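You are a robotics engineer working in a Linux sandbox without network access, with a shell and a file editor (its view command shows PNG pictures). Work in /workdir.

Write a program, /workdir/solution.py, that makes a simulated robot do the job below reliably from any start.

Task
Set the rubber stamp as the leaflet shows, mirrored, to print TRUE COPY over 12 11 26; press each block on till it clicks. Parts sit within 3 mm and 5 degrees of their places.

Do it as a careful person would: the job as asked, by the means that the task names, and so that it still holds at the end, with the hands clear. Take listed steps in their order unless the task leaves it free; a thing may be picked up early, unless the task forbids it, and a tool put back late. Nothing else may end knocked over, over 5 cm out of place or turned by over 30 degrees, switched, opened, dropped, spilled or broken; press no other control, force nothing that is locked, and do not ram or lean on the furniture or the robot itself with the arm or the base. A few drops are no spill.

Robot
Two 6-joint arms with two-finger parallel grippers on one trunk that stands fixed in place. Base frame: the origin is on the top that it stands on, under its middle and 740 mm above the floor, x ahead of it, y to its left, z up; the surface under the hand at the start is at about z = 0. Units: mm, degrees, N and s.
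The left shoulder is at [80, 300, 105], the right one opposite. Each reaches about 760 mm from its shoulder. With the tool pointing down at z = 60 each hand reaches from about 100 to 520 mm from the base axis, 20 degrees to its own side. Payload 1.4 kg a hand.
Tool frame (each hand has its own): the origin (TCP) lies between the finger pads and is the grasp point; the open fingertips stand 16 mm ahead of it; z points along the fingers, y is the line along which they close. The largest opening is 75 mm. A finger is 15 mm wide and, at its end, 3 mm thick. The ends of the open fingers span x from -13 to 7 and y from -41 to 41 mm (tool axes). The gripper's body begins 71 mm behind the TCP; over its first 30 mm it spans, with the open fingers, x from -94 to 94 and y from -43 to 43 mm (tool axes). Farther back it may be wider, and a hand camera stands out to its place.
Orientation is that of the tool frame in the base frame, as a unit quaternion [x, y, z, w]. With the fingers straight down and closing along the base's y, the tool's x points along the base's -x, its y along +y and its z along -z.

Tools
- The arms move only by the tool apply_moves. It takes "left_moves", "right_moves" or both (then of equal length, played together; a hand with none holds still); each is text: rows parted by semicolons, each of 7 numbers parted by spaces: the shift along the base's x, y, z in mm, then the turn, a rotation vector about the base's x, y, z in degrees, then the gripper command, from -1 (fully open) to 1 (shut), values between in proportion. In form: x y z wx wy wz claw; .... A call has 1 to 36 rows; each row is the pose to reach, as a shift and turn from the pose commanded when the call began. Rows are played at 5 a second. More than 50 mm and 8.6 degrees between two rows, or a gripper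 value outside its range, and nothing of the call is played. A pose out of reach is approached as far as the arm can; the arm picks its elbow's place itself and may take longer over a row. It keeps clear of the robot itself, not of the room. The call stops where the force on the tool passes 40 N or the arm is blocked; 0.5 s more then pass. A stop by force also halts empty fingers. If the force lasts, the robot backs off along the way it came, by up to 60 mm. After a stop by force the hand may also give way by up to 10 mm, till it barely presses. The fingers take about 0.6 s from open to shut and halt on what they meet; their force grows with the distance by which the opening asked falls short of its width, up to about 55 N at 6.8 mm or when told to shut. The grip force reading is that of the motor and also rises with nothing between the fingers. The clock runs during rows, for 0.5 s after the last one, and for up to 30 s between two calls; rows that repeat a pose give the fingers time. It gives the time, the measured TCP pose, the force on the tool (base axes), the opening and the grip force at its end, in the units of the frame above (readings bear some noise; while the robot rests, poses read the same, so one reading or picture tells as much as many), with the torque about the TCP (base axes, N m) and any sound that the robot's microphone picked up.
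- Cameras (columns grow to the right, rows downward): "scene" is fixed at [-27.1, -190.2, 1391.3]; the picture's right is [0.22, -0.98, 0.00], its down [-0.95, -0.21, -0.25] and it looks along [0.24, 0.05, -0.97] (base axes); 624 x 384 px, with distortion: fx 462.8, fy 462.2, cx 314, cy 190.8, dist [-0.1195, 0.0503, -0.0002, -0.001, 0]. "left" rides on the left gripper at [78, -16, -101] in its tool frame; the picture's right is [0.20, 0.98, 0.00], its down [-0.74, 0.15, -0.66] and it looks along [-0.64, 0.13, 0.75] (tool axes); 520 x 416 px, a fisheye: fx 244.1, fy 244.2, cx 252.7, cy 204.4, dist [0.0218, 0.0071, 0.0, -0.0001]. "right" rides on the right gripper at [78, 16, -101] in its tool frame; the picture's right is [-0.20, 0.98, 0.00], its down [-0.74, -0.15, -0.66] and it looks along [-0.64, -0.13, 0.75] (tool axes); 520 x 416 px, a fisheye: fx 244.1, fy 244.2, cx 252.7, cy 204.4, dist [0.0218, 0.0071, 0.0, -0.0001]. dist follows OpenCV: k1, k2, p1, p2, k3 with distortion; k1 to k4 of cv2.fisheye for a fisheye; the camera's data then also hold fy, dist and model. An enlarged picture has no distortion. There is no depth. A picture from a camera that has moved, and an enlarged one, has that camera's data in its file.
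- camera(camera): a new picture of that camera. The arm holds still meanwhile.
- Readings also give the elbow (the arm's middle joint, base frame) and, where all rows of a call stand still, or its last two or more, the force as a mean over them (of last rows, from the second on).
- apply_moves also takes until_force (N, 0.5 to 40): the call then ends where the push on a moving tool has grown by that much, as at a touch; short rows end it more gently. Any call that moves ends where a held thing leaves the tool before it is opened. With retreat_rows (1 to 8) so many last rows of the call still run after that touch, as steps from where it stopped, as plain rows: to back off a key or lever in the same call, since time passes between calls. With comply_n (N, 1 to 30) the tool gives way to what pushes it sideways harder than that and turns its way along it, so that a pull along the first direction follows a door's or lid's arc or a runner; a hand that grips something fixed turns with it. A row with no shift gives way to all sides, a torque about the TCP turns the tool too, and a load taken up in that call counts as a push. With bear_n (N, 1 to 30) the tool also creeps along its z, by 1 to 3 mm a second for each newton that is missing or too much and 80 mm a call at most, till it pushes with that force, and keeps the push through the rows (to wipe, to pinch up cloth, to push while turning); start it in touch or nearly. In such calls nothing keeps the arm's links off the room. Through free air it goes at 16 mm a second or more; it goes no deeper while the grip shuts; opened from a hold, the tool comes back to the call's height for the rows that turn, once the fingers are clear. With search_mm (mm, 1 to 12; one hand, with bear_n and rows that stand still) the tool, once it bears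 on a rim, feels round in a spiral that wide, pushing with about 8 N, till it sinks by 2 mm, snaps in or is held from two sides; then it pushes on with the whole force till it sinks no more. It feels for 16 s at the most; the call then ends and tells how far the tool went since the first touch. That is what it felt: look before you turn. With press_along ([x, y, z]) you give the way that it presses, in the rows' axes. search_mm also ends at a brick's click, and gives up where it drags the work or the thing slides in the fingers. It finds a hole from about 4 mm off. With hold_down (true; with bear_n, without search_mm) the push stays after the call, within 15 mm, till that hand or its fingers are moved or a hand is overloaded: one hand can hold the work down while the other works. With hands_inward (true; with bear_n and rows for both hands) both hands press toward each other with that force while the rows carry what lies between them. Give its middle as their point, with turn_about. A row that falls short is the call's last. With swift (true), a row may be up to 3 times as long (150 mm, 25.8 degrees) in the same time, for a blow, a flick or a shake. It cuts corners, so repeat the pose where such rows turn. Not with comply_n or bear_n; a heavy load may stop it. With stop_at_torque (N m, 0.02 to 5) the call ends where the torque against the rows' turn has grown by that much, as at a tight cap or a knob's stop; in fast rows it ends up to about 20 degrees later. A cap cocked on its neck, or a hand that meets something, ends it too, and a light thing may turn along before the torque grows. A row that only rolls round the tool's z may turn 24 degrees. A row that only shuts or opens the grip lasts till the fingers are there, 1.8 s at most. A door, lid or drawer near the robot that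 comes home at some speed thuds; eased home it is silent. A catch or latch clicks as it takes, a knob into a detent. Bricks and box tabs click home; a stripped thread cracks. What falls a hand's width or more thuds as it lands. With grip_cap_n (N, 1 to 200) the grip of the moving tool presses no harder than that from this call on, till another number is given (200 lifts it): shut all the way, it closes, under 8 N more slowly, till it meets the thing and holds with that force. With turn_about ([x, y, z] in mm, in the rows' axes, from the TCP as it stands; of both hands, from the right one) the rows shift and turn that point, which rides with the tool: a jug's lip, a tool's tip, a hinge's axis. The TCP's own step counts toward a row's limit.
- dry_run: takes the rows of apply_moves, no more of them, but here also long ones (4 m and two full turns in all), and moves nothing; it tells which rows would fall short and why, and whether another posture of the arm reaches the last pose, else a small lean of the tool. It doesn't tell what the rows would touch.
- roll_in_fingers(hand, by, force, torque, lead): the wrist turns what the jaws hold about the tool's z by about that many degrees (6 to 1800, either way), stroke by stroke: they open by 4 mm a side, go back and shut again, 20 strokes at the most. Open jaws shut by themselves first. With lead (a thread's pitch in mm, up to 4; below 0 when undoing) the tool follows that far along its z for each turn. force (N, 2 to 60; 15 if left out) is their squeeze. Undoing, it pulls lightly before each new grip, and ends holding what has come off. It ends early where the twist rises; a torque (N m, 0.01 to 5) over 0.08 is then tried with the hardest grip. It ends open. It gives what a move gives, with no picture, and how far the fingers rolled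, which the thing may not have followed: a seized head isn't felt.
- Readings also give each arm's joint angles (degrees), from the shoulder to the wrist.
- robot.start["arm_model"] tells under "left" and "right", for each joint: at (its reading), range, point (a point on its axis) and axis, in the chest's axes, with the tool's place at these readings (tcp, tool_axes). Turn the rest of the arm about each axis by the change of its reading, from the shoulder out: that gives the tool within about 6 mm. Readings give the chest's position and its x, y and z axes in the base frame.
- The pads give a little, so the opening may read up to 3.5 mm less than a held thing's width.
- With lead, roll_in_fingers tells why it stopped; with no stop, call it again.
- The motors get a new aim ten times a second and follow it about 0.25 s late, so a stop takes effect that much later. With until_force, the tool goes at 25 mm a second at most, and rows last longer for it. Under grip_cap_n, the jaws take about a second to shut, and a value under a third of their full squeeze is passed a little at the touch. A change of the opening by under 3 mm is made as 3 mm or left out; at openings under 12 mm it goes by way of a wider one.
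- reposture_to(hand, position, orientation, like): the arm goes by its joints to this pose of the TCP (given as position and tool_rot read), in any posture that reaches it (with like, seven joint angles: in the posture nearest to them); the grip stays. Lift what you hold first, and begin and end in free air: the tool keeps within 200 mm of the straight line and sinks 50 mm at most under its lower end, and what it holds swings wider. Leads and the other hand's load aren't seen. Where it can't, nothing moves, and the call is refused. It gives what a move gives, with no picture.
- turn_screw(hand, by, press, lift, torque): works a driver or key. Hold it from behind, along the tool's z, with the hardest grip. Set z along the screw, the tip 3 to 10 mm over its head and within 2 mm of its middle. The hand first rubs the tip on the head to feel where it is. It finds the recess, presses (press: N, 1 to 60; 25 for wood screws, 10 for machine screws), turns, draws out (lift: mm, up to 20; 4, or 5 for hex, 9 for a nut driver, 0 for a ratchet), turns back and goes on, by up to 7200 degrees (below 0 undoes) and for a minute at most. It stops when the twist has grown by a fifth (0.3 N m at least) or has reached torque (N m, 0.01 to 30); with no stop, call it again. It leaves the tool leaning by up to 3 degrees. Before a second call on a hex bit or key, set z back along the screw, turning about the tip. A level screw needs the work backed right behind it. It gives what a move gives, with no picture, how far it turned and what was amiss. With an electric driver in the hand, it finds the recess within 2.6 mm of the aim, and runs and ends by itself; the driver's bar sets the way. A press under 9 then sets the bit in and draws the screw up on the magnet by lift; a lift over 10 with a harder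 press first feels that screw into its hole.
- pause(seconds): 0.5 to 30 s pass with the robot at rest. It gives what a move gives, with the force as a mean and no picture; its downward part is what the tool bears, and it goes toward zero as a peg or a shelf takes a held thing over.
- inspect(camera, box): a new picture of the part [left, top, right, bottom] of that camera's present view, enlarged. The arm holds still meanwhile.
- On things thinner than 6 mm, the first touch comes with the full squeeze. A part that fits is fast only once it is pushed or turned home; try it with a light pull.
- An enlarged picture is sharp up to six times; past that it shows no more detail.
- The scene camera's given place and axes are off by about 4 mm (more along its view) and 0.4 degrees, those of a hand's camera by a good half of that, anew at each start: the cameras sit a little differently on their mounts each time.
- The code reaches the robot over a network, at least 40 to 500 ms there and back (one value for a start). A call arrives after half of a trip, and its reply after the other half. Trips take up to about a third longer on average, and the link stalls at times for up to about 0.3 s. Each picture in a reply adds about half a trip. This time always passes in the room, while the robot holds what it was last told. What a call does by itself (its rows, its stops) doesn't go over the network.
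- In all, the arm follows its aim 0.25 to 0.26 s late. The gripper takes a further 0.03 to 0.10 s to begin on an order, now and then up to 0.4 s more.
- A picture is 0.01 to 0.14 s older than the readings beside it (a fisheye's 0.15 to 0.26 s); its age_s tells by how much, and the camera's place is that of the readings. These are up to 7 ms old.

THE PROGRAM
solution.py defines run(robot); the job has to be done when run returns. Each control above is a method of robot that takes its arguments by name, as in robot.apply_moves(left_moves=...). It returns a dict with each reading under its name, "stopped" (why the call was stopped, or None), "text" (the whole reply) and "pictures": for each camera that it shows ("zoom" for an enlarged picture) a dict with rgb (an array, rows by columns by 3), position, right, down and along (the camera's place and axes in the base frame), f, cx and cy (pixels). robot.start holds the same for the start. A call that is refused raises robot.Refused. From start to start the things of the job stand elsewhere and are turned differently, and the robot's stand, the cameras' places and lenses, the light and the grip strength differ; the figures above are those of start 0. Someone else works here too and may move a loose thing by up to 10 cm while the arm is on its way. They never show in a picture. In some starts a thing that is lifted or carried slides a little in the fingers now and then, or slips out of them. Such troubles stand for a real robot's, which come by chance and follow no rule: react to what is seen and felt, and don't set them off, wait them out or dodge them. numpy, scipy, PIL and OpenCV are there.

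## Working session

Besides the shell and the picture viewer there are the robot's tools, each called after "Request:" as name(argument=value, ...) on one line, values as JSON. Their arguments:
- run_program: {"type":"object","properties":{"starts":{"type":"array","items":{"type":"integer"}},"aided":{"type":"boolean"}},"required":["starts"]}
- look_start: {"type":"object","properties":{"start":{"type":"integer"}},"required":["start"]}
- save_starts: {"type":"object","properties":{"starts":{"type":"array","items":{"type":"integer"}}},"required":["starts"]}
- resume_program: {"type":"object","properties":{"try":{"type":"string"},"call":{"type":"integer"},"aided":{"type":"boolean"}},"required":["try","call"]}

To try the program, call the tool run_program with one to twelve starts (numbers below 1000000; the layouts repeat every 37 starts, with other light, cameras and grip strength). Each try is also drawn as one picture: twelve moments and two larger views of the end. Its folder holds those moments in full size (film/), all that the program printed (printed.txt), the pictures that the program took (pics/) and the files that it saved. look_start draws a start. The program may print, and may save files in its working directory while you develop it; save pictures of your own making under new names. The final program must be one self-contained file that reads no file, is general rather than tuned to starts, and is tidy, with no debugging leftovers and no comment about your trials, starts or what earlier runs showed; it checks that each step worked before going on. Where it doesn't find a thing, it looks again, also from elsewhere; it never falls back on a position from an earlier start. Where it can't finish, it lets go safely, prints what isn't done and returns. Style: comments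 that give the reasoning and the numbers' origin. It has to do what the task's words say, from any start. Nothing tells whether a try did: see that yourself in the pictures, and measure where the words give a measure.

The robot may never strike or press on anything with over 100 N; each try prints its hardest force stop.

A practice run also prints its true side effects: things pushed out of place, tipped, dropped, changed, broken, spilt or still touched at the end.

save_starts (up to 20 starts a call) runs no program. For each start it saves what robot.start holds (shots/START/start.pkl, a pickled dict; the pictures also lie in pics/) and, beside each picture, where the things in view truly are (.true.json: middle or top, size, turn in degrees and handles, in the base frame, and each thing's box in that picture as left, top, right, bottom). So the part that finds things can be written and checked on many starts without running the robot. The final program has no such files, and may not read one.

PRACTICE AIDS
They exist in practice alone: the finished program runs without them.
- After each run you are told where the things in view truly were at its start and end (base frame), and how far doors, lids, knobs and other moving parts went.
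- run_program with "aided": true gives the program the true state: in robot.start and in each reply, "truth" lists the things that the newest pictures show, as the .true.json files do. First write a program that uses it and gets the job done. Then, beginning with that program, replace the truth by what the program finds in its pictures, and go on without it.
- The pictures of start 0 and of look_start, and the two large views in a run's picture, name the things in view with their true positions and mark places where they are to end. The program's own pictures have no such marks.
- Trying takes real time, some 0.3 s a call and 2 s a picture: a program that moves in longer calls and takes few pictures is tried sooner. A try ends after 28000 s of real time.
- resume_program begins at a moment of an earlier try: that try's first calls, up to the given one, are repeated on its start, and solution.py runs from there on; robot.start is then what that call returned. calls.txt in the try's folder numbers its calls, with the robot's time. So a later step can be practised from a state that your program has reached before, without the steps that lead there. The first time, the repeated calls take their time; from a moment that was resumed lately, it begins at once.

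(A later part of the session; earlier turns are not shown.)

```bash
cd /workdir; sed -n 1481,1880p solution.py
```

```text
    def joint_room(self, blocks, lift=HOVER):
        tools = blocks @ self.T
        return np.minimum(*(self.arm.joint_room(self.arm.inverse(shifted(tools, h * UP))) for h in (0, lift)))

    def clearance(self, blocks, without, heights=(0, HOVER / 2, HOVER)):
        tools = np.reshape(blocks @ self.T, (-1, 4, 4))
        q = np.concatenate([self.arm.inverse(shifted(tools, h * UP)) for h in heights])
        return self.arm.clearance(np.nan_to_num(q), without).reshape(len(heights), -1).min(0)


def table_grips(arms, T, leans, skews=(0,), heights=(4,)):
    """Grips on a resting block across either pair of its upright faces.

    skews: degrees by which they are out of square; closing, the fingers then turn the block.
    heights: of the fingers' lowest corner over what the block rests on.
    """
    up = np.abs(T[2, :3]).argmax()
    across = T[:3, (up + 1) % 3]
    grips = []
    for skew, height, lean, arm, quarter in itertools.product(skews, heights, leans, arms, range(4)):
        heading = math.degrees(math.atan2(across[1], across[0])) + 90 * quarter + skew
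        sine = math.sin(math.radians(lean))
        tip = T[:3, 3] + spin(2, heading) @ [-3 * sine, 0, height + 6 * abs(sine) - BLOCK[up]]
        grips.append(Grip(arm, inv(T) @ hand(tip, heading, lean), heading, lean))
    return grips


def tipping_grips(arms, T, leans=TIP_LEANS):
    """The face that the hand leans toward ends on top: the glyph's, unless the block stands on that."""
    return [g for g in table_grips(arms, T, leans) if T[2, 2] < -0.7 or g.T[2, 2] < -0.2]


def has_neighbour(index):
    """Whether the block that is set just before this one stands next to it (on its +x side)."""
    return norm(STUDS[index] - STUDS[index - 1]) < 20


def finger_reach(T):
    """How far the fingers reach toward the neighbour below the block's top, for a tool pose in the block's frame."""
    # The wedge's end is 12 mm wide; its edges open by 10 degrees on the camera's side and by 37 on the other.
    back = np.arange(0, 25, 0.5)[:, None]
    rim = place(T, np.concatenate([TIP + [6, 0, 0] + back * [0.176, 0, -1], TIP - [6, 0, 0] - back * [0.754, 0, 1]]))
    return rim[rim[:, 2] < BLOCK[2], 0].max(initial=0)


def setting_grips(arms, mount, index):
    """Grips on an upright block, across the row, with which an arm can set it in this place."""
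    depth = 7.0                                 # of the fingers' ends below the body's top
    grips = []
    for lean, arm, heading in itertools.product((0, 10, 20, -10, 30, -20, 38, 45, -30), arms, (0, 180)):
        # The neighbour begins at 8.7; 2 mm are left for the grip's error.
        T = hand((BLOCK[2] - depth) * UP, heading, lean)
        aside = max(finger_reach(T) - 6.5, 0) if has_neighbour(index) else 0
        grip = Grip(arm, shifted(T, [-aside, 0, 0]), heading, lean)
        goal = mount @ seat(index)
        if aside < 5.5 and grip.joint_room(goal, 40) > 4 and grip.clearance(goal, None, (25, 40))[0] > 0:
            grips.append(grip)
    return grips


def usable(grips, block, margin=0):
    """Those of the grips that can be taken on the block where it is; each notes its clearance."""
    grips = [grip for grip in grips if grip.joint_room(block.T) > 4
             and not any(np.all(np.less(apart(block.T @ grip.T, T), (10, 8))) for T in block.tried)]
    for grip in grips:
        grip.room = grip.clearance(block.T, block)[0]
    return [grip for grip in grips if grip.room > margin]


def on_table(R):
    """The pose, over the origin, of a block that is turned so and just touches the table."""
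    return pose(R, (0, 0, np.abs(R[2]) @ BLOCK + RELIEF * max(-R[2, 2], 0)))


def carry_choices(arms, block):
    """Ways to carry a block, the better groups first.

    Each is a grip, the change of its lean on the way, the block's whole turn till it rests, and a cost.
    """
    def distinct(grips, cost):
        chosen = []
        for grip in sorted(grips, key=cost):
            if not any(g.arm is grip.arm and abs((g.heading - grip.heading + 180) % 360 - 180) < 40 for g in chosen):
                chosen.append(grip)
        return [(grip, cost(grip) + 0.03 * max(3 - grip.room, 0)) for grip in chosen]

    if not block.upright and not block.stray:
        grips = distinct(usable(tipping_grips(arms, block.level), block),
                         lambda g: (max(TIP_LEANS) - g.lean if g.lean > 0 else g.lean - min(TIP_LEANS)) / 200)
        yield [(grip, np.sign(grip.lean) * (tilt - 90), np.sign(grip.lean) * -90, cost + (tilt / 45) ** 4)
               for grip, cost in grips for tilt in LET_GO_TILTS]
    # It stands already, or cannot be stood up from here: carry it level to where more can be done.
    grips = usable(table_grips(arms, block.level, (0, 12, -12, 24, -24, 36, 44)), block)
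    yield [(grip, 0, 0, cost) for grip, cost in distinct(grips, lambda g: abs(g.lean) / 300 + 0.1 * abs(g.T[2, 1]))]
    # Hemmed in: take it askew or higher up, and spend some of the margins.
    grips = table_grips(arms, block.level, (0, 12, -12, 24, -24, 36, -32), (0, 15, -15, 30, -30, 42), (4, 8, 11))
    grips = usable(grips, block, -3)
    yield [(grip, 0, 0, cost) for grip, cost in distinct(grips, lambda g: (g.width - 4 * min(g.room, 3)) / 30)]


def plan_carry(arms, block, spots, final_grips):
    """A grip, a pose to let the block go in, and the pose it will then rest in; None if there is none.

    The carry brings the block nearer to one of the final grips. Costs count in carries still needed.
    """
    room = arms[0].room
    points = np.c_[spots, np.zeros(len(spots))]
    others = np.array([b.at[:2] for b in room.blocks if b is not block] + [(1e4, 0)])
    gaps = np.minimum(norm(spots[:, None] - others).min(1), 10 + box_distance(points, *room.stand_boxes()[0]))
    pockets = ball_distance(points, np.array([arms[0].root, arms[1].root, MAST[0, :3]]) * [1, 1, 0], 0)
    spot_costs = norm(spots - block.at[:2]) / 2500 + 0.01 * np.maximum(60 - gaps, 0) + np.maximum(200 - pockets, 0) / 200
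    spot, yaw = grid(np.nonzero((gaps > 34) & (room.distance(points + 50 * UP, block) > 20))[0], HEADINGS).T
    spot = spot.astype(int)
    for choices in carry_choices(arms, block):
        plans = []
        for *choice, cost in choices:
            # After a failure, chance gives other ways their turn.
            choice.append(cost + 0.3 * block.bother * CHANCE.random())
            plans += rate_puts(block, choice, flat(*spots[spot].T, yaw), spot_costs[spot], final_grips,
                               min((plan[0] for plan in plans), default=9))
        for cost, grip, put, rest in sorted(plans, key=lambda plan: plan[0])[:8]:
            over_block, over_put = (grip.arm.inverse(shifted(T @ grip.T, HOVER * UP)) for T in (block.T, put))
            if grip.arm.route(REST, over_block, False) and grip.arm.route(over_block, over_put, True):
                return grip, put, rest
    return None


def rate_puts(block, choice, places, place_costs, final_grips, to_beat):
    """The best few places for one way of carrying, as cost, grip, pose to let go in and pose at rest."""
    grip, turn, whole, cost = choice
    if not -33 <= grip.lean + turn <= 44 or cost > to_beat:
        return []
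    axis = spin(2, grip.heading)[:, 1]
    puts, rests = (on_table(rot(axis * angle) @ block.level[:3, :3]) for angle in (turn, whole))
    upright = rests[2, 2] > 0.9
    sequels = final_grips if upright else tipping_grips([grip.arm, grip.arm.other], rests, (38, -28))
    joints = grip.joint_room(places @ puts)
    keep = joints > 6
    if not keep.any():
        return []
    puts, rests = places[keep] @ puts, places[keep] @ rests
    # The block lands some degrees off, so the next grip needs room in its joints too.
    ahead = np.array([np.minimum(g.joint_room(rests), 20) - upright * abs(g.lean) / 8 for g in sequels])
    nearest = np.min([norm(rests[:, :2, 3] - g.arm.root[:2]) for g in sequels], 0)
    follows = ahead.max(0) > 6
    costs = (cost + place_costs[keep] + 0.01 * np.maximum(15 - joints[keep], 0) + (not upright)
             + np.where(follows, 0.02 * (20 - ahead.max(0)), 1 + nearest / 500))
    # Clearances take longest to work out, so they are tried on the cheapest places first.
    plans, order = [], np.argsort(costs)[:800]
    for part in np.array_split(order, len(order) // 40 + 1):
        if costs[part[0]] > min([to_beat] + [plan[0] for plan in plans]):
            break
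        clear = grip.clearance(puts[part], block, (0, HOVER))
        total = costs[part] + 0.03 * np.maximum(6 - clear, 0) + 9 * (clear < 2)
        for k, sequel in enumerate(sequels):
            these = (ahead[:, part].argmax(0) == k) & follows[part]
            if these.any():
                total[these] += sequel.clearance(rests[part[these]], block, (0, HOVER)) < 2
        plans += [(total[k], grip, puts[part[k]], rests[part[k]]) for k in np.argsort(total)[:2] if total[k] < 9]
    return plans


def viewpoints(arm, point, distances, margin):
    """Joint angles from which the camera has a free and steep view of a point, with their costs."""
    heading, lean, distance = grid(HEADINGS, (0, -12, 12, -24, 24, -36, 36, -48), distances).T
    tools = hand(point, heading, lean)
    tools = shifted(tools, -distance[:, None] * tools[:, :3, 2])
    q = arm.inverse(tools)
    eyes = place(tools, arm.eye[:3, 3])
    steep = unit(eyes - point)[:, 2]
    keep = np.nonzero((arm.joint_room(q) > 5) & (steep > 0.7))[0]
    if not len(keep):
        return q[keep], steep[keep]
    sight = point + unit(eyes[keep] - point)[:, None] * np.linspace(24, 150, 10)[:, None]
    open_view = np.min([box_distance(sight, *box) for box in arm.room.stand_boxes()], (0, 2))
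    clear = arm.clearance(q[keep]) > margin
    costs = distance[keep] / 100 + np.abs(steep[keep] - 0.89) * 4 + 0.2 * np.maximum(14 - open_view, 0)
    return q[keep][clear], costs[clear]


# ------------------------------------------------------------------------------------------------
# The job
# ------------------------------------------------------------------------------------------------

CELLS = grid(np.arange(-125, 726, 25), np.arange(-675, 676, 25), [0])   # the table within reach
CELLS = CELLS[np.abs(norm(np.abs(CELLS[:, :2] - [ARM_ROOT[0], 0]) + [0, ARM_ROOT[1]]) - 350) < 290]
GAP = 16 - 2 * BLOCK[0]         # between neighbours in a word
# A push fit takes up to 25 N, and friction keeps back 3 to 5. More than is needed could unseat the mount.
PRESS_FORCES = (14, 19, 23, 26, 29, 31)
WIDE = (100, 0, 410, 310)       # the part of a hand camera's picture that the gripper leaves free


def catch(offset):
    """How likely the socket is to slip over its stud from so far off: it does from about 1 mm."""
    return 0.9 * np.exp(-(np.abs(offset) ** 3).sum(-1))


class Job:
    def __init__(self, robot):
        self.robot = robot
        self.room, self.calibration = Room(), Calibration()
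        self.arms = [Arm(robot, side, self.calibration, self.room) for side in SIDES]
        self.arms[0].other, self.arms[1].other = self.arms[::-1]
        self.unseen = np.ones(len(CELLS))           # falls each time a cell has been in view
        self.bare = np.zeros(len(CELLS), bool)      # the cell has shown the table's colour
        self.interest = np.ones(len(CELLS))
        self.current = None                         # the block that is being worked on
        self.searches = 0                           # wide looks since a block was last lost
        self.ready = False
        self.shaken = False                         # a step has broken off, and the hands may be anywhere
        self.scene_mount = None                     # where the scene camera has the mount

    # Getting to know the room

    def scene(self, part=(0, 0, 1, 1)):
        """A view of the scene camera; part is in shares of its picture."""
        size = self.robot.start['pictures']['scene']['rgb'].shape[1::-1]
        box = [int(edge) for edge in np.multiply(part, size * 2)]
        picture = self.robot.inspect(camera='scene', box=box)['pictures']['zoom']
        # Its given pose puts things 10 to 30 mm off; the mount, once measured from near, tells which way.
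        error = 0 if self.scene_mount is None else self.room.mount[:3, 3] - self.scene_mount
        view = View(picture, shifted(camera_pose(picture), error))
        view.covered = draw_balls(view, MAST[:-3, :3], MAST[:-3, 3], 3)
        for arm in self.arms:
            centres, radii = arm.balls(arm.q, arm.width)
            view.covered |= draw_balls(view, centres[:len(LIMBS)], radii[:len(LIMBS)], 8)
            view.covered |= draw_hand(view, arm.side, arm.T, arm.width, 12)
        return view

    def find_stand(self):
        """Finds mount and leaflet roughly. The arms hide much, so it looks before and after they draw back."""
        views = [self.scene()]
        for arm in self.arms:
            arm.learn_fingertips()
            arm.travel(REST)
        views.append(self.scene())
        for group in (views, *([arm] for arm in self.arms)):
            if group is not views:
                group = [group[0].picture((52, 0, 468, 416))]
            mount, score = find_mount(group)
            # The leaflet stands some 300 mm behind one of the mount's long sides and faces it.
            sides = [mount, mount @ pose(spin(2, 180))]
            found = [find_leaflet(group, (*place(T, [0, 310, 0])[:2], yaw_of(T)), (132, 132, 32)) for T in sides]
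            k = int(found[1][1] > found[0][1])
            if score > 0.1 and found[k][1] > 0.35:
                self.room.mount, self.room.leaflet = sides[k], found[k][0]
                self.calibration.guess_mount(sides[k])
                self.scene_mount = mount[:3, 3] if group is views else None
                return
        raise Trouble('the mount and its leaflet were not found')

    def calibrate(self, arm):
        """Looks at the studs from postures that differ as much as may be in the wrist."""
        used, good = [], 0
        while good < 4 and len(used) < 8:
            q, costs = viewpoints(arm, self.room.mount[:3, 3], (90, 140, 200, 270), 35 if good < 2 else 20)
            if not len(q):
                break
            spread = norm((q[:, None] - np.array(used or [REST])) * [1, 1, 1, 1.5, 1.5, 0.5]).min(1)
            used.append(q[np.argmin(costs - (np.minimum(spread, 70) / 25 if used else 0))])
            arm.travel(used[-1])
            doubt = 8 if good > 1 else 20 if good else 44
            view = arm.zoom(place(self.room.mount, CORNERS * [*PLATE + doubt, 0]))
            mount = search_studs(view, self.room.mount)
            if mount is None:
                continue
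            for _ in range(2):
                fit = fit_mount(view, mount, self.room.filled, (20, 20, 20, 6, 6, 6))
                mount = fit.T
            if fit.support > 0.6:
                if (inv(self.room.mount) @ mount)[0, 0] < 0:
                    self.calibration.guess_mount(flat(*mount[:2, 3], yaw_of(mount)))
                good += arm.learn_mount(view, fit)[1]
        return good

    def obstacles(self):
        leaflet = [(self.room.leaflet @ SHEET @ pose(p=(0, 148, 0)), np.array([215, 152, 5.0])),
                   (self.room.leaflet, np.array([215, 100, 8.0]))]
        return self.room.stand_boxes() + leaflet + [(pose(p=arm.root), np.array([45, 45, 105.0])) for arm in self.arms]

    def sweep(self, view):
        """Brings the list of loose blocks up to date with a view; gives the patch of each that it shows."""
        room = self.room
        known = view.outline(place(room.leaflet, LEAFLET), 4 * view.scale(room.leaflet[:3, 3]))
        known |= view.outline(place(room.mount, grid([-79, 79], [-37, 37], [0, 20])))
        known |= draw_balls(view, MAST[:8, :3], MAST[:8, 3], 0)
        reach = max(620, 1.6 * view.eye[2])
        seen = view.shows(CELLS, 10) & (norm(CELLS - view.eye) < reach) & ~hidden(view.eye, CELLS + UP, self.obstacles())
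        table = view.sample(view.table, view.pixels(CELLS[seen, None] + grid([0, -8, 8], [0, -8, 8], [0]))) > 0.5
        # Where something else than table shows, a block may have gone unnoticed against it.
        self.unseen[seen] *= np.where(table.all(1), 0.1, 0.55)
        self.bare[seen] |= table[:, 0] & (norm(CELLS[seen] - view.eye) < 620)
        patches = {}
        for point, pixels in find_blobs(view, ~known):
            distance = norm(point - view.eye)
            if norm(CELLS - point).min() > 40 or distance > reach + 30:
                continue
            # A place is good to about a fortieth of the distance that it was seen from.
            near = [b for b in room.blocks if b not in patches and norm(b.at - point) < 13 + (distance + b.seen_from) / 40]
            block = min(near, key=lambda b: norm(b.at - point), default=None)
            if block is None:
                block = Block(point, distance)
                room.blocks.append(block)
            elif not block.known and distance < max(block.seen_from, 300):
                block.T[:3, 3], block.seen_from = point, distance
            patches[block] = pixels
        for block in [b for b in room.blocks if b not in patches and norm(b.at - view.eye) < 330]:
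            probes = block.at + grid(*[np.linspace(-1, 1, 5)] * 3) * [*[3 + block.seen_from / 50] * 2, 4]
            if view.shows(probes, 4).all() and view.sample(view.table, view.pixels(probes)).mean() > 0.9:
                self.forget(block)
        return patches

    def forget(self, block):
        """A block is not where it was. It will not be far, so the search starts anew from there."""
        if block in self.room.blocks:
            self.room.blocks.remove(block)
        if block.real:
            self.unseen[:] = np.maximum(self.unseen, np.exp(-(norm(CELLS - block.at) / 250) ** 2))
            self.interest = 0.02 + np.exp(-(norm(CELLS - block.at) / 150) ** 2)
            self.searches = 0
        else:
            self.unseen[norm(CELLS - block.at) < 110] += 0.3

    def missing(self):
        return len(PLACES) - len(self.room.filled) - sum(b.real or not b.failures for b in self.room.blocks)

    def survey(self):
        """One more wide look, from where it shows most of the table that has not been seen."""
        best = (0, None, None, None)
        weights = self.unseen * self.interest
        for arm in self.arms:
            q = np.array([(swing, *posture, 90, roll) for swing in range(-100, 141, 20) for roll in (-90, 0, 90)
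                          for posture in ((-32, 68, 80), (-8, 75, 82), (18, 92, 82), (40, 118, 60))], float)
            q = q[arm.clearance(q) > 25]
            for angles, camera in zip(q, arm.forward(q) @ arm.eye):
                pixels = lens_pixels(arm.lens, place(inv(camera), CELLS))
                shown = np.nonzero((np.abs(pixels - [255, 110]) < [140, 100]).all(1) & (norm(CELLS - camera[:3, 3]) < 560))[0]
                gain = weights[shown][~hidden(camera[:3, 3], CELLS[shown] + UP, self.obstacles())].sum()
                gain /= 1 + np.abs(angles - arm.q).max() / 400
                if gain > best[0]:
                    best = gain, arm, angles, shown
        gain, arm, angles, shown = best
        if arm is None:
            raise Trouble('there is no room for a wide look')
        self.unseen[shown] *= 0.7
        arm.travel(angles)
        self.sweep(arm.picture(WIDE))

    def peer(self):
        """A near look at the likeliest spot, for a block that wide looks cannot tell from what is next to it."""
        weights = self.unseen * self.interest * (self.room.distance(CELLS + 30 * UP) > 0)
        close = norm(CELLS[:, None] - CELLS) < 55
        cell = np.argmax((close @ weights) * (close @ self.bare))      # only where some table has been seen
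        self.unseen[close[cell]] *= 0.3
        arm = self.approach(CELLS[cell], (140, 200), 1)
        if arm is not None:
            self.sweep(arm.zoom(CELLS[cell] + CORNERS * [90, 90, 0]))

    def look_over_stand(self):
        """A block may lie close beside the stand, or have fallen on it."""
        room = self.room
        view, fit = self.view_mount(room.mount[:3, 3], 50, self.searches > 1)
        self.sweep(view)
        point = find_on_mount(view, fit.T, room.filled, room.screens(None)) if fit.support > 0.45 else None
        if point is not None and all(norm(b.at - point) > 20 for b in room.blocks):
            room.blocks.append(Block(point, norm(point - view.eye)))

    def search(self):
        """Wide looks find most blocks. For the last ones, the scene camera and near looks take turns with them."""
        self.searches += 1
        if self.searches % 8 == 1:
            self.look_over_stand()
        elif self.searches % 16 == 7:
            for arm in self.arms:
                arm.travel(REST)
            for left, top in grid([0, 0.31, 0.62], [0, 0.44]):
                self.sweep(self.scene((left, top, left + 0.38, top + 0.56)))
        elif self.searches > 8 and self.searches % 3:
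            self.peer()
        else:
            self.survey()

    def get_ready(self):
        self.find_stand()
        for arm in sorted(self.arms, key=lambda arm: norm(arm.root - self.room.mount[:3, 3])):
            self.calibrate(arm)
        self.interest = 0.05 + np.exp(-(norm(CELLS - self.room.mount[:3, 3]) / 330) ** 2)
        self.place_leaflet()
        self.ready = True

    def place_leaflet(self):
        """The scene camera's error leaves the leaflet 30 mm in doubt; a calibrated hand camera does better."""
        leaflet = self.room.leaflet
        for arm in sorted(self.arms, key=lambda arm: -np.abs(arm.q - REST).max()):
            q = np.array([(swing, shoulder, 85, 60, 90, 0) for swing in range(-40, 81, 10) for shoulder in (-30, -10)], float)
            q = q[arm.clearance(q) > 40]
            offs = [np.abs(lens_pixels(arm.lens, place(inv(camera) @ leaflet, LEAFLET)) - [255, 130]).max()
                    for camera in arm.forward(q) @ arm.eye]
            if len(q):
```

```bash
cd /workdir; sed -n 1881,2290p solution.py
```

```text
                arm.travel(q[np.argmin(offs)])
                view = arm.picture(WIDE)
                found, score = find_leaflet([view], (*leaflet[:2, 3], yaw_of(leaflet)), (48, 48, 8))
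                if score > 0.35:
                    self.room.leaflet = found
                    self.sweep(view)
                    return

    # Handling one block

    def approach(self, point, distances, chance, unlike=None):
        """Takes a hand to where its camera sees a point well, if need be from another side than the view unlike.

        Gives that arm, or None if neither can.
        """
        options = []
        for arm in self.arms:
            q, costs = viewpoints(arm, point, distances, 10)
            reach = norm(point[:2] - arm.root[:2])
            costs = costs + np.abs(q - arm.q).max(1, initial=0) / 120 + abs(reach - 300) / 200
            costs += chance * CHANCE.random(len(q))     # after a failure, from another side
            if unlike is not None and len(q):
                costs += 12 * unit(place(arm.forward(q), arm.eye[:3, 3]) - point) @ unit(unlike.eye - point)
            options += [(cost, arm, angles) for cost, angles in zip(costs, q)]
        if not options:
            return None
        _, arm, angles = min(options, key=lambda option: option[0])
        arm.travel(angles)
        return arm

    def look_at(self, block):
        """Measures how a block lies, and reads its glyph if that is up."""
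        arm = self.approach(block.at, (55, 90, 140, 200), block.bother)
        if arm is None:
            self.forget(block)
            raise Trouble('a block cannot be looked at')
        view = arm.zoom(block.at + CORNERS * [*[36 + block.seen_from / 50] * 2, 10])
        patches = self.sweep(view)
        if block not in self.room.blocks:
            return
        fit = resting_block(view, patches[block]) if block in patches else None
        if fit is None and not block.failures and block.at[2] < PLATE_Z:
            raise Trouble('how a block lies is not plain')      # most likely it is from another side
        T = self.place_stray(block, view) if fit is None else arm.learn_table(view, fit)
        if T is None:
            if not block.real and block.failures > (3 if block in patches or block.at[2] > PLATE_Z else 0):
                self.forget(block)
            raise Trouble('a block is not plain to see')
        if T[2, 2] > 0.95 and T[:3, 0] @ block.T[:3, 0] < 0:
            T = T @ pose(spin(2, 180))      # so that an O, which reads either way, keeps its way round
        block.T, block.stray, block.glyph, block.seen_from = T, fit is None, None, norm(block.at - view.eye)
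        block.real = block.known = block.fresh = True
        if block.upright:
            reading = read_glyph(view, block.T)
            if reading is None:
                raise Trouble('a glyph cannot be read')
            block.glyph, block.T = reading

    def place_stray(self, block, view):
        """The pose of a block that does not lie flat and free, or None. How far off it is takes a second view."""
        boxes = self.room.screens(block)
        first = stray_block(view, block.at, boxes)
        arm = first and self.approach(first.T[:3, 3], (55, 90, 140), block.bother, view)
        if arm is None:
            return None
        second, ray = arm.zoom(first.T[:3, 3] + 28 * CORNERS), unit(first.T[:3, 3] - view.eye)
        fit = max((fit_block(second, shifted(first.T, along * ray), (1.5, 1.5, 1.5, 4, 4, 4), 3.0, boxes)
                   for along in range(-16, 17, 4)), key=lambda each: each.length)
        return fit.T if fit.support > 0.5 and fit.length > 40 else None

    def confirm(self, arm, block):
        """From just over the grip: the block is still there, turned as it was, with the glyph that was read."""
        view = arm.zoom(block.at + CORNERS * [34, 34, 12])
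        self.sweep(view)
        if block not in self.room.blocks:
            raise Trouble('a block has been moved')
        boxes = self.room.screens(block)
        if hidden(view.eye, place(block.T, CORNERS * BLOCK * 0.8), boxes).mean() > 0.4:
            return      # from here it is behind something, so the last look has to do
        fit = fit_block(view, block.T, on_face(block.T, 3, 4, 1.5, 1), 7.0, boxes)
        plain = fit.length > 30 and (fit.support > 0.45 if block.stray else
                                     fit.support > 0.6 and face_doubt(view, fit.T, boxes) < 0.9)
        reading = read_glyph(view, fit.T) if plain and block.glyph else None
        if not plain or reading and (reading[0] != block.glyph or apart(reading[1], fit.T)[1] > 90):
            block.known = False
            raise Trouble('a block is no longer as it was seen')
        block.T = fit.T if block.stray else arm.learn_table(view, fit)

    def pick(self, block, grip):
        arm = grip.arm
        block.tried.append(block.T @ grip.T)
        arm.travel(arm.inverse(shifted(block.T @ grip.T, HOVER * UP)))
        self.confirm(arm, block)
        if grip.clearance(block.T, block)[0] < min(grip.room, 0) - 2.5:
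            raise Trouble('something is in the way of the fingers')
        goal = block.T @ grip.T
        arm.slide(shifted(goal, HOVER * 0.6 * UP), goal, step=10)
        if arm.settle(TIP, place(goal, TIP), 1.7) > 5:
            block.known = False
            raise Trouble('the fingers did not get down round a block')
        arm.fingers(0.0)
        in_hand = squared(inv(arm.T) @ block.T)
        doubt = 4 * block.stray     # which of its sides is the longer is not sure
        if not block_width(in_hand) - 2.5 - doubt < arm.width < grip.width + 0.5 + doubt:      # the pads give by 1 mm
            block.known = False
            raise Trouble('the fingers did not close on a block as they should')
        if arm.width > block_width(in_hand) + 0.5:      # taken askew, it has stayed so
            in_hand[:3, :3] = (inv(arm.T) @ block.T)[:3, :3]
        arm.load, arm.held, arm.origin = block, inv(arm.eye) @ in_hand, arm.T
        self.room.blocks.remove(block)
        arm.rise()

    def measure_load(self, arm, view):
        """The block may have slid between the fingers, so it is measured where it is held.

        Gives the covariance of its x and y. If it is too much in the shade, it counts as held where it was taken.
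        """
        in_hand = squared(arm.eye @ arm.held)
        boxes = [self.room.type_boxes()[k] for k in self.room.filled]
        fit = fit_block(view, arm.T @ in_hand, on_face(spin(0, 90) @ in_hand[:3, :3], 2, 3, 0.7, 1.2), 5.0, boxes)
        if fit.support < 0.68 or fit.length < 18 or arm.width > block_width(in_hand) + 0.5:
            return np.diag([5.0, 0.5])
        arm.held = inv(arm.T @ arm.eye) @ fit.T
        return fit.covariance[:2, :2]

    def let_go(self, arm, rest):
        block, arm.load = arm.load, None
        block.T, block.known, block.fresh = rest, False, False
        self.room.blocks.append(block)
        arm.fingers(OPEN)
        arm.rise()

    def put_down(self, arm, tool, rest):
        """Lets the load go from this pose of the tool, but as low as it must be to touch the table."""
        arm.travel(arm.inverse(shifted(tool, HOVER * UP)))
        view = arm.zoom(np.concatenate([place(arm.T, TIP + 16 * CORNERS), rest[:3, 3] + CORNERS * [28, 28, 8]]))
        self.measure_load(arm, view)
        view.covered |= view.outline(place(arm.carried, CORNERS * (BLOCK + 4)))
        self.sweep(view)
        if any(norm(block.at - rest[:3, 3]) < 22 for block in self.room.blocks):
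            raise Trouble('the place for a block is no longer free')
        put = tool @ inv(arm.grip)
        goal = shifted(tool, np.clip(on_table(put[:3, :3])[2, 3] - put[2, 3], -3, 15) * UP)
        arm.slide(shifted(goal, 5 * UP))
        arm.slide(shifted(goal, -1.0 * UP), step=4)
        self.let_go(arm, rest)

    def put_back(self, arm):
        """Puts the load down as it was taken, in its old place or the nearest free one."""
        block = arm.load
        grip = Grip(arm, inv(block.T) @ arm.origin)
        spots = self.spots(block)
        rests = flat(*spots[np.argsort(norm(spots - block.at[:2]))[:120]].T, 0) @ on_table(block.level[:3, :3])
        gaps = norm(rests[:, None, :3, 3] - np.array([b.at for b in self.room.blocks] + [1e4 * UP])).min(1)
        costs = (norm(rests[:, :3, 3] - block.at) + 20 * np.maximum(2 - grip.clearance(rests, None), 0)
                 + 1000 * ((gaps < 24) | (grip.joint_room(rests) < 3)) + 15 * block.failures * CHANCE.random(len(rests)))
        self.put_down(arm, rests[costs.argmin()] @ grip.T, rests[costs.argmin()])

    # Setting a block

    def see_mount(self, arm, index, boxes):
        """A picture of the fingers and of the mount round one place, and the mount's pose as it shows it."""
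        room = self.room
        around = place(room.mount, np.clip(STUDS[index] * [1, 0, 0] + CORNERS * [45, 30, 0], -70, 70) + 8 * UP)
        view = arm.zoom(np.concatenate([around, place(arm.T, TIP + 13 * CORNERS)]))
        fit = fit_mount(view, room.mount, room.filled, (2.5, 2.5, 2, 0.7, 0.7, 0.9), 7.0, boxes)
        if fit.support < 0.5 or fit.length < 60:
            raise Trouble('the mount is not plain to see')
        self.calibration.loosen_mount()
        return view, arm.learn_mount(view, fit)[0]

    def offer(self, arm, index, aside):
        """Steers the load from over its place to 4 mm over its stud. Gives that place's pose and the doubt about it.

        It goes down so many mm aside, clear of its neighbour, and only then moves up to it.
        """
        arm.travel(arm.inverse(self.room.mount @ shifted(seat(index), [-aside, 0, 36]) @ arm.grip))
        view, mount = self.see_mount(arm, index, block_boxes(arm.carried))
        doubt = self.measure_load(arm, view) + np.eye(2)
        home = mount @ seat(index)
        grip = Grip(arm, arm.grip)
        if grip.joint_room(home, 9) < 1 or grip.clearance(home, None, (25,))[0] < -3 \
                or aside and finger_reach(arm.grip) > 9 + arm.load.failures:
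            raise Trouble('the block sits badly in the fingers')
        arm.slide(*(home @ pose(p=(-x, 0, z)) @ arm.grip for x, z in ((aside, 25), (aside, 11), (aside / 7, 10))), step=6)
        return home, doubt

    def peck(self, arm, home, aim):
        """Sets the load down lightly at an aim in its place's frame. Gives from where, and at what height it rests."""
        foot = place(inv(arm.grip), -BLOCK[2] * UP)
        arm.settle(foot, place(home, [*aim, -BLOCK[2]])[:2], 0.4, WRIST)
        above = place(inv(home) @ arm.T, foot) + BLOCK[2] * UP
        arm.dip(above[2] + 1)
        return above[:2], place(inv(home) @ arm.T, foot)[2] + BLOCK[2]

    def press(self, arm):
        """Presses harder and harder till there is a click, and eases off again."""
        touching, middle = arm.q, inv(arm.grip)[:3, 3]
        for force in PRESS_FORCES:
            if not arm.clicked:
                arm.bear(middle, force)
        arm.ease(touching)

    def fit_on(self, arm, index, aside):
        """Feels for the stud, at the likeliest spots first, and presses the load on it."""
        home, doubt = self.offer(arm, index, aside)
        spots = grid(np.arange(-7, 7.1, 0.5), np.arange(-4, 4.1, 0.5))
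        chance = (1 + (spots @ np.linalg.inv(doubt) * spots).sum(1) / 6) ** -4
        heights, level = [], 4.2
        for _ in range(12):
            aim = spots[np.argmax(catch(spots[:, None] - spots) @ chance)]
            at, height = self.peck(arm, home, aim)
            # On the stud's top a block is 6 mm above its place; with its socket over the stud, about 2.
            heights.append(height)
            if not arm.clicked and height < max(level, np.median(heights) - 2.5):
                self.press(arm)
                level = min(level, height - 2.5 * (len(heights) > 3))
            if arm.clicked:
                return
            if height > 14:
                break           # it has come down on its neighbour
            chance *= (1 - catch(spots - at)) * (1 - 0.3 * catch(spots - aim))
            if aside:
                # The block cannot have been inside its neighbour; if it fell short, it may well have met it.
                overlap = at[0] - spots[:, 0] - GAP
                chance *= 1 - 0.9 * ramp(overlap, 0.5, 1.5)
                if aim[0] - at[0] > 0.8:
                    chance *= 0.15 + np.exp(-(overlap / 0.8) ** 2)
            arm.dip(height - 12)
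        arm.rise()

    def leave_set(self, arm):
        """Lets go of a block that has clicked, before any other move: the mount would come up with it."""
        arm.load, arm.clicked = None, False
        self.room.filled.add(len(self.room.filled))
        arm.fingers(OPEN)

    def set_block(self, block, grip, index):
        arm, room = grip.arm, self.room
        self.pick(block, grip)
        for aside in (6, 9):
            if not arm.clicked:
                self.fit_on(arm, index, aside * has_neighbour(index))
        if not arm.clicked:
            raise Trouble('a block did not go on its stud')
        self.leave_set(arm)
        arm.rise()
        if not shows_type(*self.see_mount(arm, index, []), index) and self.proofread([index]).get(index) == 'is empty':
            room.filled.remove(index)
            block.T = room.mount @ seat(index)
            self.forget(block)
            raise Trouble('a block that clicked has not stayed on its stud')

    def view_mount(self, middle, around, chance):
        """A view of the whole mount and so many mm around it, and the mount's fit in that view."""
        room, arm = self.room, self.approach(middle, (90 + around, 140 + around, 200 + around), chance)
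        if arm is None:
            raise Trouble('the mount cannot be looked at')
        view = arm.zoom(place(room.mount, CORNERS * [*PLATE + around, 20]))
        return view, fit_mount(view, room.mount, room.filled, (3, 3, 2, 0.7, 0.7, 1), 7.0)

    def proofread(self, indices):
        """Looks at these places, from several sides if need be. Tells what is amiss with each that is not right."""
        room, faults = self.room, dict.fromkeys(indices, 'could not be seen')
        for attempt in range(5):
            middle = place(room.mount, STUDS[list(faults)].mean(0) + 2 * BLOCK[2] * UP)
            view, fit = self.view_mount(middle, 0, attempt)
            for index in list(faults):
                face = place(fit.T @ seat(index), grid(range(-5, 6), range(-7, 8), [BLOCK[2]]))
                if shows_type(view, fit.T, index):
                    del faults[index]
                elif fit.support > 0.5 and view.shows(face).all():
                    faults[index] = 'does not look right' if view.sample(view.red, view.pixels(face)).any() else 'is empty'
            if not faults:
                break
        return faults

    # The whole

    def spots(self, block):
        """Places on the table with bare table all round them."""
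        bare = CELLS[self.bare, :2]
        ringed = (norm(bare[:, None] - bare) < 40).sum(1) >= 8
        return np.array([*bare[ringed & (bare[:, 0] > 90)], *[block.at[:2]] * (not block.stray)])

    def next_block(self, glyph):
        """The block to work on: one that is in the way, else one with this glyph, else one not yet read."""
        loose = self.room.blocks
        blocks = ([b for b in loose if b.at[2] > PLATE_Z and b.failures < 10]
                  or [b for b in loose if b.glyph == glyph] or [b for b in loose if b.glyph is None])
        block = min(blocks, key=lambda b: (b.failures, b is not self.current, b.at[1]), default=None)
        return next((b for b in loose if block and norm(b.at - block.at) < 30 and b.failures < block.failures), block)

    def advance(self):
        """One step toward filling the next place."""
        room, index = self.room, len(self.room.filled)
        block = self.next_block(PLACES[index][0])
        # A missing block may be in the arm's way, so it is looked for a while even if it is not needed yet.
        if self.missing() > 0 and self.searches < (min(8 + 10 * block.failures, 45) if block else 45):
            self.current = None
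            self.search()
            return
        if block is None:
            for other in room.blocks:
                other.fresh, other.glyph = False, None
            self.searches, self.unseen[:] = 0, 1
            raise Trouble(f'no block with the {PLACES[index][0]} was found')
        self.current = block
        if not block.fresh:
            self.look_at(block)
            return
        final = setting_grips(self.arms, room.mount, index)
        grips = usable(final, block) if block.glyph == PLACES[index][0] else []
        if grips:
            self.set_block(block, grips[0], index)
            return
        plan = plan_carry(self.arms, block, self.spots(block), final)
        if plan is None:
            block.tried = []
            raise Trouble('there is no way to take a block')
        grip, put, rest = plan
        self.pick(block, grip)
        self.put_down(grip.arm, put @ grip.T, rest)
        block.tried, block.failures, block.carries = [], 0, block.carries + 1

    def recover(self):
        """Leaves both hands empty, open and clear of things."""
        for arm in self.arms:
            if arm.load is not None:
                arm.fingers(0.0)
                if arm.clicked:
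                    self.leave_set(arm)
                elif arm.width < 10:    # it has slipped out
                    arm.load.T = flat(*arm.T[:2, 3], 0)
                    self.forget(arm.load)
                    arm.load = None
            if arm.load is None and arm.opening != OPEN:
                arm.fingers(OPEN)
            arm.get_clear()
            if arm.load is not None:
                self.put_back(arm)

    def persist(self, step, done, troubles=6, steps=300):
        """Repeats a step till its aim is reached, and recovers from what goes wrong, but only so many times."""
        last = 'the steps led nowhere'
        while not done():
            if not troubles or not steps:
                raise Trouble(last)
            steps -= 1
            try:
                if self.shaken:
                    self.recover()
                self.shaken = False
                step()
            # A picture that shows nothing of what was expected can leave a fit without a solution.
            except (Trouble, self.robot.Refused, ValueError, cv2.error) as trouble:
                last, block, self.shaken = str(trouble), self.current, True
                troubles -= block is None or block.real     # finding that a patch is no block does not count
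                if block is not None:
                    block.failures, block.fresh = block.failures + 1, False

    def work(self):
        """Does the job, and gives what the last look finds amiss."""
        room, reports = self.room, []
        self.persist(self.find_stand, lambda: room.mount is not None, 3)
        self.persist(self.get_ready, lambda: self.ready)
        while len(room.filled) < len(PLACES):
            count = len(room.filled)
            self.persist(self.advance, lambda: len(room.filled) > count, 30)
        self.persist(lambda: reports.append(self.proofread(range(len(PLACES)))), lambda: reports)
        return reports[0]

    def leave(self):
        """Puts down what is held and draws both arms back."""
        self.current, self.shaken = None, True
        try:
            self.persist(self.recover, lambda: all(arm.load is None for arm in self.arms))
        except Trouble:
            # No free place can be reached, so the block is set down on whatever is under it.
            for arm in (arm for arm in self.arms if arm.load is not None):
                gap = self.room.distance(arm.carried[None, :3, 3], reach=400)[0]
                arm.slide(shifted(arm.T, min(BLOCK[2] - gap, 0) * UP))
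                self.let_go(arm, arm.carried)
        for arm in sorted(self.arms, key=lambda arm: -np.abs(arm.q - REST).max()):
            self.persist(lambda: arm.travel(REST), lambda: arm.resting)


def run(robot):
    job = Job(robot)
    try:
        faults = job.work()
        for index, fault in faults.items():
            print(f'Not done: place {index + 1}, for the {PLACES[index][0]}, {fault}.')
        if not faults:
            print('The stamp is set: all 14 blocks have clicked home and read right.')
    except Trouble as trouble:
        print(f'Not done: {trouble}. Still to set:', *(glyph for glyph, *_ in PLACES[len(job.room.filled):]))
    try:
        job.leave()
    except Trouble as trouble:
        print(f'Not done: the arms are not drawn back, as {trouble}.')
```

```bash
cd /workdir; awk 'length>120{print FILENAME":"FNR": "length": "$0}' dev/p[0-9]*.py | grep -v '#dev$'; echo; grep -n '#dev$' dev/p[0-9]*.py | cut -c1-170; echo; tail -n 3 dev/p3_find.py | cat -A | cut -c1-80; grep -niE 'note\(|_LOG|_SETS|self\.info|traceback|trial|start [0-9]|earlier|run[s]? ' solution.py | cut -c1-170
```

```text
dev/p3_find.py:143: 128:     return cv2.morphologyEx(((cream | red) & ~view.table & ~view.covered).astype(np.uint8), cv2.MORPH_OPEN, np.ones((3, 3))) > 0
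dev/p3_find.py:242: 123:     inside = np.float32(free) * block_mask(view) * np.where(block_mask(view, dimmest=SHEEN) | (point[2] < PLATE_Z), 1, 0.4)
dev/p5_arm.py:448: 122:         agreed = self.calibration.learn(self.side, lambda: miss(self.T @ self.eye @ seen), covariance[np.ix_(rows, rows)])
dev/p6_plan.py:143: 121:     spot_costs = norm(spots - block.at[:2]) / 2500 + 0.01 * np.maximum(60 - gaps, 0) + np.maximum(200 - pockets, 0) / 200
dev/p7_job.py:112: 121:         seen = view.shows(CELLS, 10) & (norm(CELLS - view.eye) < reach) & ~hidden(view.eye, CELLS + UP, self.obstacles())
dev/p7_job.py:123: 123:             near = [b for b in room.blocks if b not in patches and norm(b.at - point) < 13 + (distance + b.seen_from) / 40]
dev/p7_job.py:163: 126:                 shown = np.nonzero((np.abs(pixels - [255, 110]) < [140, 100]).all(1) & (norm(CELLS - camera[:3, 3]) < 560))[0]
dev/p7_job.py:225: 126:             q = np.array([(swing, shoulder, 85, 60, 90, 0) for swing in range(-40, 81, 10) for shoulder in (-30, -10)], float)
dev/p7_job.py:393: 121:                  + 1000 * ((gaps < 24) | (grip.joint_room(rests) < 3)) + 15 * block.failures * CHANCE.random(len(rests)))
dev/p7_job.py:426: 122:         arm.slide(*(home @ pose(p=(-x, 0, z)) @ arm.grip for x, z in ((aside, 25), (aside, 11), (aside / 7, 10))), step=6)
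dev/p7_job.py:522: 123:                     faults[index] = 'does not look right' if view.sample(view.red, view.pixels(face)).any() else 'is empty'

dev/p3_find.py:233:    note('   resting', round(score, 2), round(rival, 2), round(fit.support, 2), round(fit.length), round(face_doubt(view, fit.T), 2)) #dev
dev/p3_find.py:263:    note('   stray', round(score, 2), round(fit.support, 2), round(fit.length), round(filled), fit.T[:3, 3], fit.T[2, :3]) #dev
dev/p3_find.py:275:        note('   on mount', round(share.max(), 2)) #dev
dev/p3_find.py:307:    note('glyph', name, sense, round(scores[name, sense], 3), rival, round(scores[rival], 3)) #dev
dev/p5_arm.py:67:        note('   learn', side, surprise, round(surprise @ weight @ surprise, 1)) #dev
dev/p5_arm.py:127:        self.force = np.array(reply[side + '_wrist_force']) #dev
dev/p5_arm.py:239:        note('   play', self.side, len(rows), options, 'lead', self.lead, 'F', self.force, 'w', self.width, reply['stopped'] or '') #dev
dev/p5_arm.py:240:        if 'out of reach' in reply['text']: note('   SHORT', [v for k, v in reply.items() if 'out of reach' in k]) #dev
dev/p5_arm.py:257:            note('   reposture refused', q - self.q, refusal) #dev
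dev/p5_arm.py:262:        note('   in step', self.in_step, q - self.q) #dev
dev/p5_arm.py:301:        note('     miss', self.q - rows[-1], (self.T - self.forward(rows[-1]))[:3, 3]) #dev
dev/p5_arm.py:341:            note('     settle', attempt, round(norm(miss), 1), miss) #dev
dev/p6_plan.py:156:                note('   put', round(cost, 2), grip.arm.side, 'lean', grip.lean, 'room', round(grip.room, 1), 'to', put[:3, 3], 'up', put[2, :3]) #dev
dev/p7_job.py:61:            note('mount', mount[:3, 3], yaw_of(mount), score) #dev
dev/p7_job.py:66:            note('leaflet', found[k][0][:3, 3], yaw_of(found[k][0]), found[k][1]) #dev
dev/p7_job.py:92:            note('calib', arm.side, used[-1], round(fit.support, 2), round(fit.length)) #dev
dev/p7_job.py:97:        note('calibrated', arm.side, self.calibration.x[Calibration.FIRST[arm.side]:][:16], self.calibration.x[-3:]) #dev
dev/p7_job.py:128:                note('   new block', point, round(distance)) #dev
dev/p7_job.py:135:                note('   block gone', block.at, block.glyph) #dev
dev/p7_job.py:171:        note('survey', arm.side, angles, round(gain, 1), 'missing', self.missing()) #dev
dev/p7_job.py:182:        note('peer', CELLS[cell]) #dev
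dev/p7_job.py:194:            note('   new block on the mount', point) #dev
dev/p7_job.py:205:            note('scene tiles') #dev
dev/p7_job.py:233:                note('leaflet', found[:3, 3], yaw_of(found), score) #dev
dev/p7_job.py:283:        note('look', arm.side, block.at, 'up', block.T[2, :3], 'STRAY' * block.stray) #dev
dev/p7_job.py:300:        note('   second', round(fit.support, 2), round(fit.length), (fit.T - first.T)[:3, 3], ray, apart(fit.T, first.T)[1]) #dev
dev/p7_job.py:311:            note('   hidden from the hover') #dev
dev/p7_job.py:314:        note('   confirm', round(fit.support, 2), round(fit.length), round(face_doubt(view, fit.T, boxes), 2), twist(inv(block.T) @ fit.T)) #dev
dev/p7_job.py:337:        note('   gripped', twist(inv(goal) @ arm.T), round(arm.width - block_width(in_hand), 1)) #dev
dev/p7_job.py:356:        note('   held', round(fit.support, 2), round(fit.length), twist(inv(arm.T @ in_hand) @ fit.T), np.sqrt(np.diag(fit.covariance))) #dev
dev/p7_job.py:382:        note('   down', (arm.T - goal)[:3, 3], 'up', arm.carried[2, :3]) #dev
dev/p7_job.py:404:        note('   mount', round(fit.support, 2), round(fit.length), twist(inv(room.mount) @ fit.T), np.sqrt(np.diag(fit.covariance))) #dev
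dev/p7_job.py:417:        before = arm.carried #dev
dev/p7_job.py:421:        note('   off', twist(inv(home) @ arm.carried), 'tip', place(arm.grip, TIP), 'reach', round(finger_reach(arm.grip), 1)) #dev
dev/p7_job.py:422:        self.info = dict(index=index, side=arm.side, eye=place(inv(arm.carried), view.eye), prior=twist(inv(arm.carried) @ before), cov=doubt, call=len(
dev/p7_job.py:435:        note('   peck', aim, above, place(inv(home) @ arm.T, foot) + BLOCK[2] * UP, arm.force) #dev
dev/p7_job.py:436:        self.info['pecks'].append((aim, above, place(inv(home) @ arm.T, foot) + BLOCK[2] * UP, twist(inv(home) @ arm.carried))) #dev
dev/p7_job.py:445:                note('   bear', force, arm.force, place(arm.T, middle) - place(arm.forward(touching), middle)) #dev
dev/p7_job.py:446:                self.info['force'] = force #dev
dev/p7_job.py:491:        self.info['seated'] = twist(inv(room.mount @ seat(index)) @ arm.carried) #dev
dev/p7_job.py:494:        note('SET', index, block.glyph, grip.arm.side, grip.heading, grip.lean, 'pecks', len(self.info['pecks']), 'force', self.info.get('force', 0)) #d
dev/p7_job.py:495:        _SETS.append(dict(self.info, lean=grip.lean, heading=grip.heading)) #dev
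dev/p7_job.py:516:            note('   proof', list(faults), round(fit.support, 2), round(fit.length)) #dev
dev/p7_job.py:583:                    note('LOST', arm.T[:3, 3], place(inv(self.room.mount), arm.T[:3, 3])) #dev
dev/p7_job.py:597:            if len(_LOG) > 1700 and steps < 250: raise Trouble('too many calls') #dev
dev/p7_job.py:608:                note('TROUBLE', trouble, '' if isinstance(trouble, Trouble) else traceback.format_exc()) #dev

    return patch[rows[end], columns[end]].mean(0)$
$
$
233:# Glyph, stud and leaflet step of each place. Seen from above the text runs from right to left.
372:            continue                    # hidden, or so near the outline that the two run together
482:        trials = middle + grid(*[np.arange(-span, span + 1e-6, step) for span, step in zip(spans, steps)])
483:        scores = np.concatenate([score(flat(*part.T)) for part in np.array_split(trials, len(trials) // 5000 + 1)])
484:        middle, spans, steps = trials[scores.argmax()], steps, steps / 3
555:    for trial in np.argsort(np.minimum(gaps.min(2), 6).sum(1))[:30]:
556:        gap, turned = gaps[trial], ratio[keep][trial].real < 0
838:WALL_SKEW = 0.2     # and may run so much askew to the leaflet, either way
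1259:        """Plays rows of joint angles. Each joint's command runs ahead by what its friction will keep back."""
1267:            run = np.where(run * move > 0, run, 0) + move
```

```bash
cd /workdir; cat > /tmp/lint.py <<'EOF'
import ast,re,collections
src=open('/workdir/solution.py').read()
t=ast.parse(src)
loads=collections.Counter()
for n in ast.walk(t):
    if isinstance(n,ast.Name) and isinstance(n.ctx,ast.Load): loads[n.id]+=1
    if isinstance(n,ast.Attribute) and isinstance(n.ctx,ast.Load): loads[n.attr]+=1
for n in ast.walk(t):
    if isinstance(n,(ast.FunctionDef,ast.ClassDef)) and not loads[n.name] and not n.name.startswith('__'): print('unused def',n.name)
    if isinstance(n,ast.Attribute) and isinstance(n.ctx,ast.Store) and not loads[n.attr]: print('unused attr',n.attr,n.lineno)
for n in t.body:
    if isinstance(n,ast.Assign):
        for x in ast.walk(n):
            if isinstance(x,ast.Name) and isinstance(x.ctx,ast.Store) and not loads[x.id]: print('unused global',x.id)
for f in ast.walk(t):
    if isinstance(f,ast.FunctionDef):
        l={x.id for x in ast.walk(f) if isinstance(x,ast.Name) and isinstance(x.ctx,ast.Load)}
        s={x.id for x in ast.walk(f) if isinstance(x,ast.Name) and isinstance(x.ctx,ast.Store)}|{a.arg for a in f.args.args}|{h.name for h in ast.walk(f) if isinstance(h,ast.ExceptHandler) and h.name}
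        u=s-l-{'_','self'}
        if u: print(f.name,u)
import builtins,symtable
g={s.get_name() for s in symtable.symtable(src,'s','exec').get_symbols() if s.is_assigned() or s.is_imported() or s.is_namespace()}
def walk(tb):
    for s in tb.get_symbols():
        if s.is_global() and s.is_referenced() and s.get_name() not in g and not hasattr(builtins,s.get_name()): print('undefined',s.get_name(),tb.get_name())
    for c in tb.get_children(): walk(c)
walk(symtable.symtable(src,'s','exec'))
EOF
python3 /tmp/lint.py
```

```text
unused global _
unused global _
reposture {'refusal'}
```

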